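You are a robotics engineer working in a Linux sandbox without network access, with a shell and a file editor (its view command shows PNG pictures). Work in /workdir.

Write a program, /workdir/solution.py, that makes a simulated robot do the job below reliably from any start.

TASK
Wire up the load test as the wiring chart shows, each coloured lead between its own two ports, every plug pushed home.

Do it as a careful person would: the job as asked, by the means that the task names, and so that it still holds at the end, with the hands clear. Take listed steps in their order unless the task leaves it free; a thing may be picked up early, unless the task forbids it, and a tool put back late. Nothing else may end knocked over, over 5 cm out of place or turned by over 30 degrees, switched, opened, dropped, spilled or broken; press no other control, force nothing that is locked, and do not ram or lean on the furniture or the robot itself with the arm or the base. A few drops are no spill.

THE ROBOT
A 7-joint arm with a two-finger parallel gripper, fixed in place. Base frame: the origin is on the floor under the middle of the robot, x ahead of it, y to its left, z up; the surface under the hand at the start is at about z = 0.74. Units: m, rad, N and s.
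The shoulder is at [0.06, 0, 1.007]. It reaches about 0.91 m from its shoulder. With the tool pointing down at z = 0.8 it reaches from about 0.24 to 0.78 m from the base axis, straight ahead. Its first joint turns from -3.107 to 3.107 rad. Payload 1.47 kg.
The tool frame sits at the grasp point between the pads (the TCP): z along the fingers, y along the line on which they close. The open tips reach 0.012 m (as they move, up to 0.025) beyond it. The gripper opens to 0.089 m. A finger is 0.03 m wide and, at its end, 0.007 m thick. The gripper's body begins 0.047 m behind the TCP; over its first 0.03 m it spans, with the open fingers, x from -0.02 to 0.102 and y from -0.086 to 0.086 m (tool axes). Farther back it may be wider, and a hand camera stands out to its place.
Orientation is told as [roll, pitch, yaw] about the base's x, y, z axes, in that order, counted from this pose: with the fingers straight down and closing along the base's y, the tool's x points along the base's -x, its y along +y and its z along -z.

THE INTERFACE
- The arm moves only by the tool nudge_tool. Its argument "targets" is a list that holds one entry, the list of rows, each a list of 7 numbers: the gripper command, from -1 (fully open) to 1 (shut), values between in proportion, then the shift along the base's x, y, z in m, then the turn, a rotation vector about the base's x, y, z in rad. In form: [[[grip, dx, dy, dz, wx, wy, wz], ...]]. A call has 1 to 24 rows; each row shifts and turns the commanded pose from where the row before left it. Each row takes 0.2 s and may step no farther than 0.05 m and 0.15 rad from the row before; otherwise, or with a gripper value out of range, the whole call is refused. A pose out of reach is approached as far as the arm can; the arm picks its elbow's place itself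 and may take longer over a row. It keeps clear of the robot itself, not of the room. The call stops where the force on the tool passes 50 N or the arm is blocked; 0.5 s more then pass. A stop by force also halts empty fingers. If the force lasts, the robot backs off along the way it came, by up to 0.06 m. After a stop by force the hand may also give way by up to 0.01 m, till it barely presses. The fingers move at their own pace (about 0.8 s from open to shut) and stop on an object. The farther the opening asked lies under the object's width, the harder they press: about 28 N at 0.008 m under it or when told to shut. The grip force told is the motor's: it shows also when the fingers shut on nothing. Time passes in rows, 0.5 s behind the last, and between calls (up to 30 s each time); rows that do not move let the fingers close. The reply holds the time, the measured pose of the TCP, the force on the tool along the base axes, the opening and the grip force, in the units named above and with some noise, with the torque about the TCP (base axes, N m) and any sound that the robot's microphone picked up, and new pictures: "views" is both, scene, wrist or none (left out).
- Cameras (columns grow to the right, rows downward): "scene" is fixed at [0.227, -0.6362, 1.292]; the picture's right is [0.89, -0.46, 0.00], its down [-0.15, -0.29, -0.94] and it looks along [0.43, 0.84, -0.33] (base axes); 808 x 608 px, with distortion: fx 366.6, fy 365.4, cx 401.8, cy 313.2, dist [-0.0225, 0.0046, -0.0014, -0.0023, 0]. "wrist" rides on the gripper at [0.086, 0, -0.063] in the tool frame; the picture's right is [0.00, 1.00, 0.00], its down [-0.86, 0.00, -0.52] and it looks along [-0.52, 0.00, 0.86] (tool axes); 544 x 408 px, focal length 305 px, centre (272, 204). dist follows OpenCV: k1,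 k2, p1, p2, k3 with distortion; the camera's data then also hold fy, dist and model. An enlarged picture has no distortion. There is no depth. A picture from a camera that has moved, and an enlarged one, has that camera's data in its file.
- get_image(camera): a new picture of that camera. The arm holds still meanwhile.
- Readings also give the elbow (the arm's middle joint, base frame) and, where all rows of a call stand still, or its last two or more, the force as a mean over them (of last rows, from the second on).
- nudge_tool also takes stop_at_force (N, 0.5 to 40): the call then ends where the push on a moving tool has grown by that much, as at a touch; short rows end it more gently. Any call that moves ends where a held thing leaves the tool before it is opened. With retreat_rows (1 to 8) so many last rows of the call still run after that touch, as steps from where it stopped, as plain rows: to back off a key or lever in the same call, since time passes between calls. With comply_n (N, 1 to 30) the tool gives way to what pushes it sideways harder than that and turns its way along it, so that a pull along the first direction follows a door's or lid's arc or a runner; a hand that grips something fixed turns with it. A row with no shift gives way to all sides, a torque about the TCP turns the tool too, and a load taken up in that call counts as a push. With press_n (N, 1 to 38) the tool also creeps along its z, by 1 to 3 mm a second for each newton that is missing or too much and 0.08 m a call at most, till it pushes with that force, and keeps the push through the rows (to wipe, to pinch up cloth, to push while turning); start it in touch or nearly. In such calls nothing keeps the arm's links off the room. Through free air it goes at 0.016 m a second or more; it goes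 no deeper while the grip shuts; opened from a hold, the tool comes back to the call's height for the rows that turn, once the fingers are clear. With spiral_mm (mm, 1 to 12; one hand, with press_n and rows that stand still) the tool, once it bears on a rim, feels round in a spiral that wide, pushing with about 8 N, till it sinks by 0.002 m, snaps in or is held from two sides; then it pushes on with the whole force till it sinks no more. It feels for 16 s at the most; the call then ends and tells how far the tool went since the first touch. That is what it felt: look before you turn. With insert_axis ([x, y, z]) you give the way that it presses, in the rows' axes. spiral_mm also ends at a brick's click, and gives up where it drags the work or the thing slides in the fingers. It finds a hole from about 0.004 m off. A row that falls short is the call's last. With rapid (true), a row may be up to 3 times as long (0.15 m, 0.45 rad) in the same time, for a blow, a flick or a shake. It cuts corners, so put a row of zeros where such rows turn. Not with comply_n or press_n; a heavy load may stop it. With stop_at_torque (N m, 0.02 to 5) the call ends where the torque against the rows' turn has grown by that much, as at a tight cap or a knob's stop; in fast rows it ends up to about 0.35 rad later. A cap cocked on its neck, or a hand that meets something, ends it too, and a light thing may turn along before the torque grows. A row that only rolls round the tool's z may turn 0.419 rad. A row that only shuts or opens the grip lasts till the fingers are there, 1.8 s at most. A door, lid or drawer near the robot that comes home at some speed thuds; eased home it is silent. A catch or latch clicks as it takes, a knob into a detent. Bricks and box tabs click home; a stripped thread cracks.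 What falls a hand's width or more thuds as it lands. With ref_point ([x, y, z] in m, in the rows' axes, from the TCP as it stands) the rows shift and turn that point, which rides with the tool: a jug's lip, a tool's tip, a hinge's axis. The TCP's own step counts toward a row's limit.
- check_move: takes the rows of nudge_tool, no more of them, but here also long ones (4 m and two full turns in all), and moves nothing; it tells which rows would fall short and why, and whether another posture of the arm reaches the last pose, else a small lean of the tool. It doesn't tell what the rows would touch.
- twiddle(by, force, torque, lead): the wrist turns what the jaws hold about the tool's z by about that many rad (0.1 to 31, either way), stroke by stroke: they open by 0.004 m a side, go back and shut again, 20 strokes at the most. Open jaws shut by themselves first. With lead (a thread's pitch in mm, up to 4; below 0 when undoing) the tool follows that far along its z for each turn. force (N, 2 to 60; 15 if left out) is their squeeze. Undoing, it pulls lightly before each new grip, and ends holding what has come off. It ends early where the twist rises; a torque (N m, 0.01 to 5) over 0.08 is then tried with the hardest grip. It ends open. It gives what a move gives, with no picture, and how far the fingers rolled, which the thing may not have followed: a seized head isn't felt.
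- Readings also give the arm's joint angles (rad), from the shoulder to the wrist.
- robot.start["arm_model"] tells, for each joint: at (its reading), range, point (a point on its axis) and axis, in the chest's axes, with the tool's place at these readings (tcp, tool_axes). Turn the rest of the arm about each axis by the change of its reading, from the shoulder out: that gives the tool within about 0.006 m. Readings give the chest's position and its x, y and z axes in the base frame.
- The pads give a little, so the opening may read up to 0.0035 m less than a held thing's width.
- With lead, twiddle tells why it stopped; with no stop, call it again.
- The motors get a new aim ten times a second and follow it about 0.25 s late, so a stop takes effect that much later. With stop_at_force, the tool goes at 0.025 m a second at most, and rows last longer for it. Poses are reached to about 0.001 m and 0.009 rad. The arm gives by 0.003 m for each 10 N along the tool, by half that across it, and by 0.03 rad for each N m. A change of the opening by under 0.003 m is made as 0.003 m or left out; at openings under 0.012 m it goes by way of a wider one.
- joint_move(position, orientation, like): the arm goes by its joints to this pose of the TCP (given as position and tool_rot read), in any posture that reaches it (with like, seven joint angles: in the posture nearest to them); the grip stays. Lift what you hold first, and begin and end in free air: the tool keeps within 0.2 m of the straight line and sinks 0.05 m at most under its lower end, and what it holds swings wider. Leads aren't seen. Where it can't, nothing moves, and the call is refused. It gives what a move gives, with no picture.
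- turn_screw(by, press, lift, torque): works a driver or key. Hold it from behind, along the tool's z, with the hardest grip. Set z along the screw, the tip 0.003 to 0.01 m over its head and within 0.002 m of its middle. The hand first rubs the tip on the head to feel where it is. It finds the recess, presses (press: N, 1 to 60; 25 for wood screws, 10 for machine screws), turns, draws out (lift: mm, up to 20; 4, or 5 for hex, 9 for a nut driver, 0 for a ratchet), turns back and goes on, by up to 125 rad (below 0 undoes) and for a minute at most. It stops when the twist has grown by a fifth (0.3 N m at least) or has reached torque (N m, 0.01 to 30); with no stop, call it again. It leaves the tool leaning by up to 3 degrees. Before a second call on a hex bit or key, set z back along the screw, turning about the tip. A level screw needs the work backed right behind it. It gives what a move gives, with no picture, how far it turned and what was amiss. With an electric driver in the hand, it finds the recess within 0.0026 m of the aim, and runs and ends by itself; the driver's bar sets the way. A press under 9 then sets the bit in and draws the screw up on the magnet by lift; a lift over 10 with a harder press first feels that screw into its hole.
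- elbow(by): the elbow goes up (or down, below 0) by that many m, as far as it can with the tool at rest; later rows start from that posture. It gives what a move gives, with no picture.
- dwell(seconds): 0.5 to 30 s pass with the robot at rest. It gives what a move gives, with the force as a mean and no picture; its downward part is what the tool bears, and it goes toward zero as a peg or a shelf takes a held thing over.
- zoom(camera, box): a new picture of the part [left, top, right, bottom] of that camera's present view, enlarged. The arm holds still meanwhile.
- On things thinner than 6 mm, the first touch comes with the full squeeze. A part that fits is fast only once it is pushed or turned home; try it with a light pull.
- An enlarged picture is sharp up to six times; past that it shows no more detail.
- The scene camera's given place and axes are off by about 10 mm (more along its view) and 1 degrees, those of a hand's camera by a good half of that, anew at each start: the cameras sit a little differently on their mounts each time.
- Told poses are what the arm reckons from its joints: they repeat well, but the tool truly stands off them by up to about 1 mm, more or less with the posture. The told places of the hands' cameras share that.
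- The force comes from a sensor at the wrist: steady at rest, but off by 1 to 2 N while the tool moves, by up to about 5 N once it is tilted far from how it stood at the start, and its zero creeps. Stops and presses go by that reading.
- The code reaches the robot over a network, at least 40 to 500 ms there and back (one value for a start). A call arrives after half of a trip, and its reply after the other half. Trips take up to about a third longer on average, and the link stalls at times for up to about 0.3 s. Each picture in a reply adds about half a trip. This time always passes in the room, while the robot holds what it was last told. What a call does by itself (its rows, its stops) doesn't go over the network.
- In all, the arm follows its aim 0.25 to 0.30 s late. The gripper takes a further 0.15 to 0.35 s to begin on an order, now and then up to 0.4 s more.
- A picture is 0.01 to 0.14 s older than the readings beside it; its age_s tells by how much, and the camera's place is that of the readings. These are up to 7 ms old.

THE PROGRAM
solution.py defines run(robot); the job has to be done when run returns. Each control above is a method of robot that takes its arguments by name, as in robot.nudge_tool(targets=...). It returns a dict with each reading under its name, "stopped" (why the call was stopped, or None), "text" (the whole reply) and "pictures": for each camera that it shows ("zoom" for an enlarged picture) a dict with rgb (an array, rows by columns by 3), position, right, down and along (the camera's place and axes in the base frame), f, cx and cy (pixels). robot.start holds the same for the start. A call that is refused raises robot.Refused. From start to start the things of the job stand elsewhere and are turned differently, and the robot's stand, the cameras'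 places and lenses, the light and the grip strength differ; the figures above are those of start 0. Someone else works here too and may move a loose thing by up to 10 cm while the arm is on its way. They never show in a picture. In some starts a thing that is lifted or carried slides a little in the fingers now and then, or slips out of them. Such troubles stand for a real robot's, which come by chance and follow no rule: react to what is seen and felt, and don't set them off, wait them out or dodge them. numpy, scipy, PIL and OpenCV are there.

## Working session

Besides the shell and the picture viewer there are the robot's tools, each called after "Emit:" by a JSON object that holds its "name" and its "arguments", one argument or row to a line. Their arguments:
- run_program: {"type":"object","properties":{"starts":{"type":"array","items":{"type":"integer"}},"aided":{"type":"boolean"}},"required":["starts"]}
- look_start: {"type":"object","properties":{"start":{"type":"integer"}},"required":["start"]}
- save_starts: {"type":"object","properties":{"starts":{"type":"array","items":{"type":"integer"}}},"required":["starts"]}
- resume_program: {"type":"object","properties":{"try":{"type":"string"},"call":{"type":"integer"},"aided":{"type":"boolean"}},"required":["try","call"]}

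Start 0 reads:
clock: 0.0
position: [0.3905, 0.0312, 1.0976]
tool_rot: [0.0, 0.0, 0.0]
contact_force: [0.0, 0.0, 0.0]
torque: [0.0, 0.0, 0.0]
opening: 0.0889
finger_force: 0.1
joint angles: [1.321, -0.824, -0.757, 2.087, -0.532, 1.702, -2.466]
elbow: [0.0479, -0.192, 1.234]
chest position: [0.0, 0.0002, 1.007]
chest axes: [[1.0, 0.0004, 0.0], [-0.0004, 1.0, 0.0], [0.0, 0.0, 1.0]]
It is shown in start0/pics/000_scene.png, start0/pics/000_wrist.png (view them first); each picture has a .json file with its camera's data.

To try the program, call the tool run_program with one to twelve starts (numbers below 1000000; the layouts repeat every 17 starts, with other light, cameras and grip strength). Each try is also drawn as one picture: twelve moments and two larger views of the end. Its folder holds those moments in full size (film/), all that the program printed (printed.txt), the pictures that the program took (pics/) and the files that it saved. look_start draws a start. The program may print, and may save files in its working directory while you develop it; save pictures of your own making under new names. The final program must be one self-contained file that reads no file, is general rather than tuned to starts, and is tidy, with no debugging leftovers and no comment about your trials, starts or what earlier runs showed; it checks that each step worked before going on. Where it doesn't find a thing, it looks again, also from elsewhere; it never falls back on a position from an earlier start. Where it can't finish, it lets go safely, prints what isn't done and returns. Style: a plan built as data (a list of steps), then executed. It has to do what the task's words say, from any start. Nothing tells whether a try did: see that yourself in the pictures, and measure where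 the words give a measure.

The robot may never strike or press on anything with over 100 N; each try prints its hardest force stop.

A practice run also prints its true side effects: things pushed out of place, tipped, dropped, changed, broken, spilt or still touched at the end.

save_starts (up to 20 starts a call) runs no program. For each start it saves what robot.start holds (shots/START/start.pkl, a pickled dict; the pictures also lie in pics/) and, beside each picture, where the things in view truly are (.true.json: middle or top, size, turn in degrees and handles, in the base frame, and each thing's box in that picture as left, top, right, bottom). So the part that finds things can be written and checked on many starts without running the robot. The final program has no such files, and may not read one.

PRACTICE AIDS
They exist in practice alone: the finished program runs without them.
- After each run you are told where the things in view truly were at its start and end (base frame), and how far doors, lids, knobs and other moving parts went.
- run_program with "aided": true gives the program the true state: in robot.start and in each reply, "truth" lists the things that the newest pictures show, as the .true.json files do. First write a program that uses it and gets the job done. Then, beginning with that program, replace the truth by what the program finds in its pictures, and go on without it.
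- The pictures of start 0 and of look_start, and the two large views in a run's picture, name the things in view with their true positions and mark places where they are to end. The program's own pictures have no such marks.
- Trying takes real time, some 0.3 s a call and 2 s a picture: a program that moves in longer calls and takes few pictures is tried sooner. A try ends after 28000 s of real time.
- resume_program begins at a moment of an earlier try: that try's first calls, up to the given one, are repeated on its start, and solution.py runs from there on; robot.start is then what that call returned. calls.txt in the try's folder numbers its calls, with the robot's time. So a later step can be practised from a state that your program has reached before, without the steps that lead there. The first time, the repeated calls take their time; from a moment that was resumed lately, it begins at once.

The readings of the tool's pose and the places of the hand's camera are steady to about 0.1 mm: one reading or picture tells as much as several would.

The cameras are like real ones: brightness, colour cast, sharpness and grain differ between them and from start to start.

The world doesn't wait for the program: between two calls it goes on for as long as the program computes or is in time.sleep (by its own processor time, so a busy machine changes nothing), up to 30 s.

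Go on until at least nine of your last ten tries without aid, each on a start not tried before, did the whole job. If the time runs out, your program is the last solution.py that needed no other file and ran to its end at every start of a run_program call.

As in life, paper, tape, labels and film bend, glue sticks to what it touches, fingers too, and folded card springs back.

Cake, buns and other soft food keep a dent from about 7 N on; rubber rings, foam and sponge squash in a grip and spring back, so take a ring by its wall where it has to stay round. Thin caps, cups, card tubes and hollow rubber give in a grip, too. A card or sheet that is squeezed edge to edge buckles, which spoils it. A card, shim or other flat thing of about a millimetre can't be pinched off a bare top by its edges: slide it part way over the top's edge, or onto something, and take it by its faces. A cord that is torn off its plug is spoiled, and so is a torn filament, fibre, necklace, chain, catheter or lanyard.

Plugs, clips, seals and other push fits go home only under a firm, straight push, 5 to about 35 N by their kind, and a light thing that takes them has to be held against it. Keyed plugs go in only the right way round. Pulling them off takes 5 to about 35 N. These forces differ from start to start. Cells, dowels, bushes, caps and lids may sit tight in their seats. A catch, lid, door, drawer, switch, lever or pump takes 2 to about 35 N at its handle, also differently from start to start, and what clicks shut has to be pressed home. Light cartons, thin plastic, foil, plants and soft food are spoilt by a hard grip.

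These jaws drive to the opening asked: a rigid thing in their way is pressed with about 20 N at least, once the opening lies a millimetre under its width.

```bash
cd /workdir; ls -laR . | head -50; cat start0/pics/*.json; nproc; python3 -c "import cv2, scipy, numpy; print(cv2.__version__, scipy.__version__, numpy.__version__)"
```

```text
.:
total 16
drwxr-xr-x  4 agent agent 4096 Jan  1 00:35 .
drwxr-xr-x 22 root  root  4096 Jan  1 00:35 ..
drwxr-xr-x  2 agent agent 4096 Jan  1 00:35 pics
drwxr-xr-x  3 agent agent 4096 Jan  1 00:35 start0

./pics:
total 8
drwxr-xr-x 2 agent agent 4096 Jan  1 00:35 .
drwxr-xr-x 4 agent agent 4096 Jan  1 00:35 ..

./start0:
total 12
drwxr-xr-x 3 agent agent 4096 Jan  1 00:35 .
drwxr-xr-x 4 agent agent 4096 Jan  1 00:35 ..
drwxr-xr-x 2 agent agent 4096 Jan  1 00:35 pics

./start0/pics:
total 1072
drwxr-xr-x 2 agent agent   4096 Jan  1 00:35 .
drwxr-xr-x 3 agent agent   4096 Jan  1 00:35 ..
-rw-r--r-- 1 agent agent    276 Jan  1  1970 000_scene.json
-rw-r--r-- 1 agent agent 719723 Jan  1  1970 000_scene.png
-rw-r--r-- 1 agent agent    197 Jan  1  1970 000_wrist.json
-rw-r--r-- 1 agent agent 359148 Jan  1  1970 000_wrist.png
{"position": [0.227, -0.6362, 1.292], "right": [0.8897, -0.4566, 0.0], "down": [-0.1498, -0.2919, -0.9447], "along": [0.4313, 0.8405, -0.328], "f": 366.6, "cx": 401.8, "cy": 313.2, "fy": 365.4, "dist": [-0.0225, 0.0046, -0.0014, -0.0023, 0], "model": "radial", "age_s": 0.044}{"position": [0.3041, 0.0321, 1.1622], "right": [-0.0008, 1.0, -0.0008], "down": [0.8557, 0.0011, 0.5174], "along": [0.5174, -0.0003, -0.8557], "f": 305.0, "cx": 272.0, "cy": 204.0, "age_s": 0.036}2
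4.12.0 1.16.1 2.3.5
```

View /workdir/start0/pics/000_scene.png

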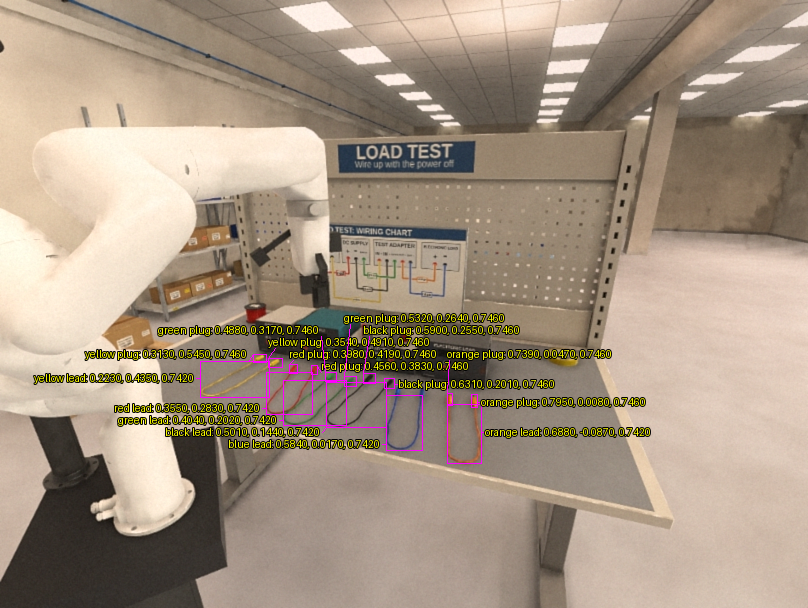

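View /workdir/start0/pics/000_wrist.png

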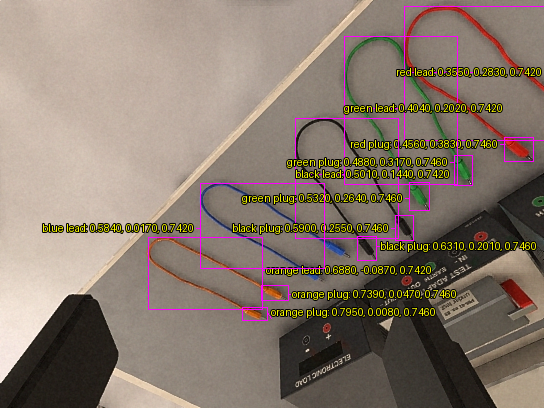

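Emit:
{"name": "save_starts", "arguments": {
  "starts": [0,1,2,3,4,5,6,7,8,9,10,11,12,13,14,15,16]
}}

```text
shots/0: start.pkl, pics/000_scene.true.json, pics/000_wrist.true.json
shots/1: start.pkl, pics/000_scene.true.json, pics/000_wrist.true.json
shots/2: start.pkl, pics/000_scene.true.json, pics/000_wrist.true.json
shots/3: start.pkl, pics/000_scene.true.json, pics/000_wrist.true.json
shots/4: start.pkl, pics/000_scene.true.json, pics/000_wrist.true.json
shots/5: start.pkl, pics/000_scene.true.json, pics/000_wrist.true.json
shots/6: start.pkl, pics/000_scene.true.json, pics/000_wrist.true.json
shots/7: start.pkl, pics/000_scene.true.json, pics/000_wrist.true.json
shots/8: start.pkl, pics/000_scene.true.json, pics/000_wrist.true.json
shots/9: start.pkl, pics/000_scene.true.json, pics/000_wrist.true.json
shots/10: start.pkl, pics/000_scene.true.json, pics/000_wrist.true.json
shots/11: start.pkl, pics/000_scene.true.json, pics/000_wrist.true.json
shots/12: start.pkl, pics/000_scene.true.json, pics/000_wrist.true.json
shots/13: start.pkl, pics/000_scene.true.json, pics/000_wrist.true.json
shots/14: start.pkl, pics/000_scene.true.json, pics/000_wrist.true.json
shots/15: start.pkl, pics/000_scene.true.json, pics/000_wrist.true.json
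shots/16: start.pkl, pics/000_scene.true.json, pics/000_wrist.true.json
```

Emit:
{"name": "look_start", "arguments": {
  "start": 1
}}

```text
clock: 0.0
position: [0.0943, 0.4862, 1.0733]
tool_rot: [0.0, 0.0, 0.0]
contact_force: [0.0, 0.0, 0.0]
torque: [0.0, 0.0, 0.0]
opening: 0.0887
finger_force: 0.0
joint angles: [1.496, 0.03, 0.003, 1.702, 0.0, 1.41, -1.642]
elbow: [0.0639, 0.0611, 1.2982]
chest position: [-0.0001, 0.0002, 1.0069]
chest axes: [[1.0, 0.0004, 0.0], [-0.0004, 1.0, 0.0], [0.0, 0.0, 1.0]]
pictures: runs/002_start1/pics/000_scene.png, runs/002_start1/pics/000_wrist.png
```

```bash
cd /workdir; ls -R shots/0; cat shots/0/pics/000_scene.true.json; echo; cat shots/0/pics/000_wrist.true.json; python3 -c "
import pickle
s=pickle.load(open('shots/0/start.pkl','rb'))
for k,v in s.items():
    if k=='pictures':
        for c,p in v.items(): print(c,{a:(b if a!='rgb' else b.shape) for a,b in p.items()})
    else: print(k,repr(v))
"
```

```text
shots/0:
pics
start.pkl

shots/0/pics:
000_scene.json
000_scene.png
000_scene.true.json
000_wrist.json
000_wrist.png
000_wrist.true.json
{"time_s": 0.0, "things": [{"name": "red lead", "centre": [0.355, 0.283, 0.742], "corners": [[0.441, 0.36, 0.746], [0.383, 0.395, 0.746], [0.293, 0.215, 0.742], [0.337, 0.2, 0.742]], "top_z": 0.746, "box": [266, 372, 312, 414]}, {"name": "red plug", "centre": [0.398, 0.419, 0.746], "size": [0.012, 0.012, 0.059], "yaw": -31.0, "tilt": 90, "foot_top_z": [0.74, 0.752], "box": [289, 364, 297, 373]}, {"name": "red plug", "centre": [0.456, 0.383, 0.746], "size": [0.012, 0.012, 0.059], "yaw": -31.0, "tilt": 90, "foot_top_z": [0.74, 0.752], "box": [311, 365, 317, 374]}, {"name": "yellow lead", "centre": [0.223, 0.435, 0.742], "corners": [[0.291, 0.529, 0.746], [0.137, 0.405, 0.742], [0.166, 0.366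, 0.742], [0.332, 0.474, 0.746]], "top_z": 0.746, "box": [200, 361, 269, 397]}, {"name": "yellow plug", "centre": [0.313, 0.545, 0.746], "size": [0.012, 0.012, 0.059], "yaw": -53.0, "tilt": 90, "foot_top_z": [0.74, 0.752], "box": [253, 354, 266, 362]}, {"name": "yellow plug", "centre": [0.354, 0.491, 0.746], "size": [0.012, 0.012, 0.059], "yaw": -53.0, "tilt": 90, "foot_top_z": [0.74, 0.752], "box": [268, 358, 282, 367]}, {"name": "black lead", "centre": [0.501, 0.144, 0.742], "corners": [[0.568, 0.238, 0.746], [0.417, 0.113, 0.742], [0.45, 0.073, 0.742], [0.61, 0.184, 0.746]], "top_z": 0.746, "box": [326, 382, 386, 427]}, {"name": "black plug", "centre": [0.59, 0.255, 0.746], "size": [0.012, 0.012, 0.059], "yaw": -52.0, "tilt": 90, "foot_top_z": [0.74, 0.752], "box": [363, 373, 375, 383]}, {"name": "black plug", "centre": [0.631, 0.201, 0.746], "size": [0.012, 0.012, 0.059], "yaw": -52.0, "tilt": 90, "foot_top_z": [0.74, 0.752], "box": [384, 378, 394, 388]}, {"name": "green lead", "centre": [0.404, 0.202, 0.742], "corners": [[0.467, 0.299, 0.746], [0.321, 0.168, 0.742], [0.355, 0.13, 0.742], [0.511, 0.247, 0.746]], "top_z": 0.746, "box": [283, 380, 346, 425]}, {"name": "green plug", "centre": [0.488, 0.317, 0.746], "size": [0.012, 0.012, 0.059], "yaw": -50.0, "tilt": 90, "foot_top_z": [0.74, 0.752], "box": [325, 372, 336, 381]}, {"name": "green plug", "centre": [0.532, 0.264, 0.746], "size": [0.012, 0.012, 0.059], "yaw": -50.0, "tilt": 90, "foot_top_z": [0.74, 0.752], "box": [344, 376, 356, 386]}, {"name": "orange lead", "centre": [0.688, -0.087, 0.742], "corners": [[0.779, -0.015, 0.746], [0.723, 0.024, 0.746], [0.616, -0.142, 0.742], [0.657, -0.171, 0.742]], "top_z": 0.746, "box": [447, 404, 481, 463]}, {"name": "orange plug", "centre": [0.739, 0.047, 0.746], "size":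 [0.012, 0.012, 0.059], "yaw": -35.0, "tilt": 90, "foot_top_z": [0.74, 0.752], "box": [447, 393, 452, 405]}, {"name": "orange plug", "centre": [0.795, 0.008, 0.746], "size": [0.012, 0.012, 0.059], "yaw": -35.0, "tilt": 90, "foot_top_z": [0.74, 0.752], "box": [471, 394, 477, 407]}, {"name": "blue lead", "centre": [0.584, 0.017, 0.742], "corners": [[0.675, 0.089, 0.746], [0.619, 0.127, 0.746], [0.515, -0.043, 0.742], [0.553, -0.068, 0.742]], "top_z": 0.746, "box": [386, 395, 422, 450]}]}
{"time_s": 0.0, "things": [{"name": "red lead", "centre": [0.355, 0.283, 0.742], "corners": [[0.441, 0.36, 0.746], [0.383, 0.395, 0.746], [0.293, 0.215, 0.742], [0.337, 0.2, 0.742]], "top_z": 0.746, "box": [404, 6, 544, 140]}, {"name": "red plug", "centre": [0.398, 0.419, 0.746], "size": [0.012, 0.012, 0.059], "yaw": -31.0, "tilt": 90, "foot_top_z": [0.74, 0.752]}, {"name": "red plug", "centre": [0.456, 0.383, 0.746], "size": [0.012, 0.012, 0.059], "yaw": -31.0, "tilt": 90, "foot_top_z": [0.74, 0.752], "box": [504, 137, 533, 161]}, {"name": "yellow lead", "centre": [0.223, 0.435, 0.742], "corners": [[0.291, 0.529, 0.746], [0.137, 0.405, 0.742], [0.166, 0.366, 0.742], [0.332, 0.474, 0.746]], "top_z": 0.746}, {"name": "yellow plug", "centre": [0.313, 0.545, 0.746], "size": [0.012, 0.012, 0.059], "yaw": -53.0, "tilt": 90, "foot_top_z": [0.74, 0.752]}, {"name": "yellow plug", "centre": [0.354, 0.491, 0.746], "size": [0.012, 0.012, 0.059], "yaw": -53.0, "tilt": 90, "foot_top_z": [0.74, 0.752]}, {"name": "black lead", "centre": [0.501, 0.144, 0.742], "corners": [[0.568, 0.238, 0.746], [0.417, 0.113, 0.742], [0.45, 0.073, 0.742], [0.61, 0.184, 0.746]], "top_z": 0.746, "box": [295, 118, 398, 238]}, {"name": "black plug", "centre": [0.59, 0.255, 0.746], "size": [0.012, 0.012, 0.059], "yaw": -52.0,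 "tilt": 90, "foot_top_z": [0.74, 0.752], "box": [395, 215, 413, 240]}, {"name": "black plug", "centre": [0.631, 0.201, 0.746], "size": [0.012, 0.012, 0.059], "yaw": -52.0, "tilt": 90, "foot_top_z": [0.74, 0.752], "box": [357, 236, 376, 260]}, {"name": "green lead", "centre": [0.404, 0.202, 0.742], "corners": [[0.467, 0.299, 0.746], [0.321, 0.168, 0.742], [0.355, 0.13, 0.742], [0.511, 0.247, 0.746]], "top_z": 0.746, "box": [344, 36, 457, 184]}, {"name": "green plug", "centre": [0.488, 0.317, 0.746], "size": [0.012, 0.012, 0.059], "yaw": -50.0, "tilt": 90, "foot_top_z": [0.74, 0.752], "box": [454, 155, 472, 185]}, {"name": "green plug", "centre": [0.532, 0.264, 0.746], "size": [0.012, 0.012, 0.059], "yaw": -50.0, "tilt": 90, "foot_top_z": [0.74, 0.752], "box": [409, 182, 429, 210]}, {"name": "orange lead", "centre": [0.688, -0.087, 0.742], "corners": [[0.779, -0.015, 0.746], [0.723, 0.024, 0.746], [0.616, -0.142, 0.742], [0.657, -0.171, 0.742]], "top_z": 0.746, "box": [148, 237, 262, 309]}, {"name": "orange plug", "centre": [0.739, 0.047, 0.746], "size": [0.012, 0.012, 0.059], "yaw": -35.0, "tilt": 90, "foot_top_z": [0.74, 0.752], "box": [261, 285, 288, 300]}, {"name": "orange plug", "centre": [0.795, 0.008, 0.746], "size": [0.012, 0.012, 0.059], "yaw": -35.0, "tilt": 90, "foot_top_z": [0.74, 0.752], "box": [242, 307, 267, 320]}, {"name": "blue lead", "centre": [0.584, 0.017, 0.742], "corners": [[0.675, 0.089, 0.746], [0.619, 0.127, 0.746], [0.515, -0.043, 0.742], [0.553, -0.068, 0.742]], "top_z": 0.746, "box": [200, 183, 324, 268]}]}stopped None
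text 'clock: 0.0\nposition: [0.3905, 0.0312, 1.0976]\ntool_rot: [0.0, 0.0, 0.0]\ncontact_force: [0.0, 0.0, 0.0]\ntorque: [0.0, 0.0, 0.0]\nopening: 0.0889\nfinger_force: 0.1\njoint angles: [1.321, -0.824, -0.757, 2.087, -0.532, 1.702, -2.466]\nelbow: [0.0479, -0.192, 1.234]\nchest position: [0.0, 0.0002, 1.007]\nchest axes: [[1.0, 0.0004, 0.0], [-0.0004, 1.0, 0.0], [0.0, 0.0, 1.0]]'
clock 0.0
position [0.3905, 0.0312, 1.0976]
tool_rot [0.0, 0.0, 0.0]
contact_force [0.0, 0.0, 0.0]
torque [0.0, 0.0, 0.0]
opening 0.0889
finger_force 0.1
joint angles [1.321, -0.824, -0.757, 2.087, -0.532, 1.702, -2.466]
elbow [0.0479, -0.192, 1.234]
chest position [0.0, 0.0002, 1.007]
chest axes [[1.0, 0.0004, 0.0], [-0.0004, 1.0, 0.0], [0.0, 0.0, 1.0]]
scene {'position': array([ 0.227 , -0.6362,  1.292 ]), 'right': array([ 0.8897, -0.4566,  0.    ]), 'down': array([-0.1498, -0.2919, -0.9447]), 'along': array([ 0.4313,  0.8405, -0.328 ]), 'f': 366.6, 'cx': 401.8, 'cy': 313.2, 'fy': 365.4, 'dist': array([-0.0225,  0.0046, -0.0014, -0.0023,  0.    ]), 'model': 'radial', 'age_s': 0.044, 'rgb': (608, 808, 3)}
wrist {'position': array([0.3041, 0.0321, 1.1622]), 'right': array([-8.e-04,  1.e+00, -8.e-04]), 'down': array([0.8557, 0.0011, 0.5174]), 'along': array([ 5.174e-01, -3.000e-04, -8.557e-01]), 'f': 305.0, 'cx': 272.0, 'cy': 204.0, 'age_s': 0.036, 'rgb': (408, 544, 3)}
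arm_model {'at': [1.32052, -0.82432, -0.75695, 2.08654, -0.53302, 1.70117, -2.46702], 'range': [[-3.05433, 3.05433], [-2.02458, 2.05949], [-3.05433, 3.05433], [-0.05236, 3.15905], [-3.05433, 3.05433], [-1.65806, 3.10669], [-3.05433, 3.05433]], 'point': [[0.06, 0.0, 0.0], [0.06, 0.0, 0.0], [0.0067, -0.2084, 0.199], [0.0481, -0.1922, 0.227], [0.3313, -0.0164, 0.3374], [0.3313, -0.0164, 0.3374], [0.3906, 0.031, 0.2404]], 'axis': [[0.0, 0.0, 1.0], [-0.9689, 0.2476, 0.0], [-0.1818, -0.7112, 0.6791], [-0.5888, 0.6318, 0.5041], [0.7748, 0.6189, 0.1292], [-0.6242, 0.7813, 0.0003], [-0.0008, -0.0002, -1.0]], 'slides': [False, False, False, False, False, False, False], 'tcp': [0.3905, 0.031, 0.0906], 'tool_axes': [[-1.0, 0.0005, 0.0008], [0.0005, 1.0, -0.0002], [-0.0008, -0.0002, -1.0]]}
```

View /workdir/runs/002_start1/pics/000_scene.png

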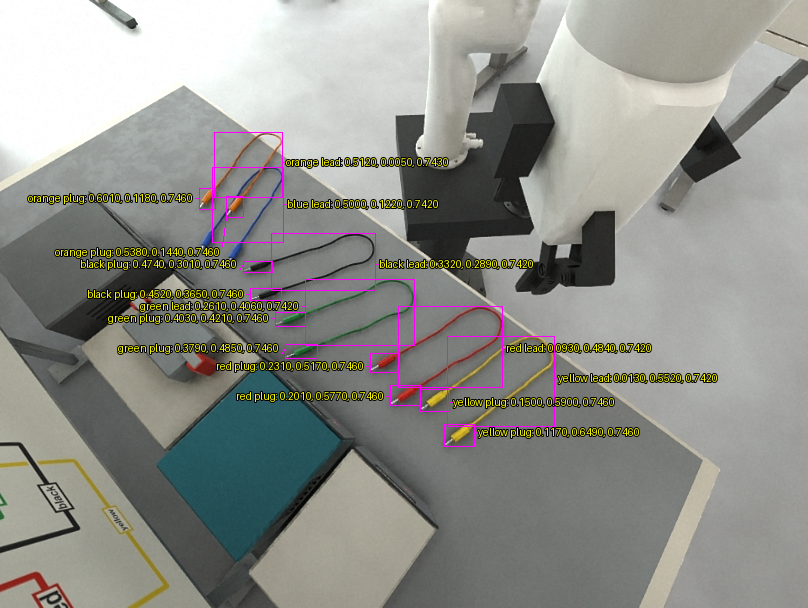

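View /workdir/runs/002_start1/pics/000_wrist.png

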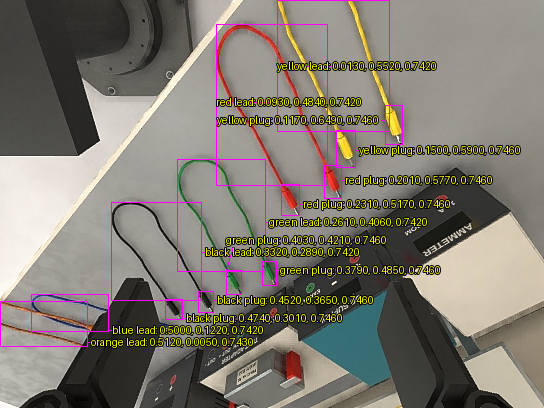

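```bash
cd /workdir; mkdir -p v; cat > sheet.py <<'E'
import sys,cv2,numpy as np
def sheet(files,out,cols,scale=1.0,labels=None):
    ims=[]
    for i,f in enumerate(files):
        im=cv2.imread(f) if isinstance(f,str) else f.copy()
        im=cv2.resize(im,None,fx=scale,fy=scale,interpolation=cv2.INTER_AREA if scale<1 else cv2.INTER_CUBIC)
        if labels: cv2.putText(im,str(labels[i]),(5,20),0,0.7,(255,0,255),2)
        ims.append(im)
    h=max(i.shape[0] for i in ims);w=max(i.shape[1] for i in ims)
    rows=(len(ims)+cols-1)//cols
    S=np.zeros((rows*h,cols*w,3),np.uint8)
    for i,im in enumerate(ims): S[i//cols*h:i//cols*h+im.shape[0],i%cols*w:i%cols*w+im.shape[1]]=im
    cv2.imwrite(out,S)
E
python3 -c "
from sheet import *
sheet([f'shots/{i}/pics/000_scene.png' for i in range(9)],'v/a.png',3,0.8,list(range(9)))
sheet([f'shots/{i}/pics/000_scene.png' for i in range(9,17)],'v/b.png',3,0.8,list(range(9,17)))
sheet([f'shots/{i}/pics/000_wrist.png' for i in range(17)],'v/c.png',4,0.85,list(range(17)))
import pickle
for i in range(17):
    s=pickle.load(open(f'shots/{i}/start.pkl','rb'))
    print(i,s['position'],s['tool_rot'],s['joint angles'],s['chest position'],s['scene']['position'],s['scene']['f'],s['wrist']['f'],s['wrist'].get('dist'),s['wrist']['rgb'].shape,s['arm_model']['point'][0])
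"
```

```text
Traceback (most recent call last):
  File "<string>", line 9, in <module>
    print(i,s['position'],s['tool_rot'],s['joint angles'],s['chest position'],s['scene']['position'],s['scene']['f'],s['wrist']['f'],s['wrist'].get('dist'),s['wrist']['rgb'].shape,s['arm_model']['point'][0])
                                                                              ~^^^^^^^^^
KeyError: 'scene'
```

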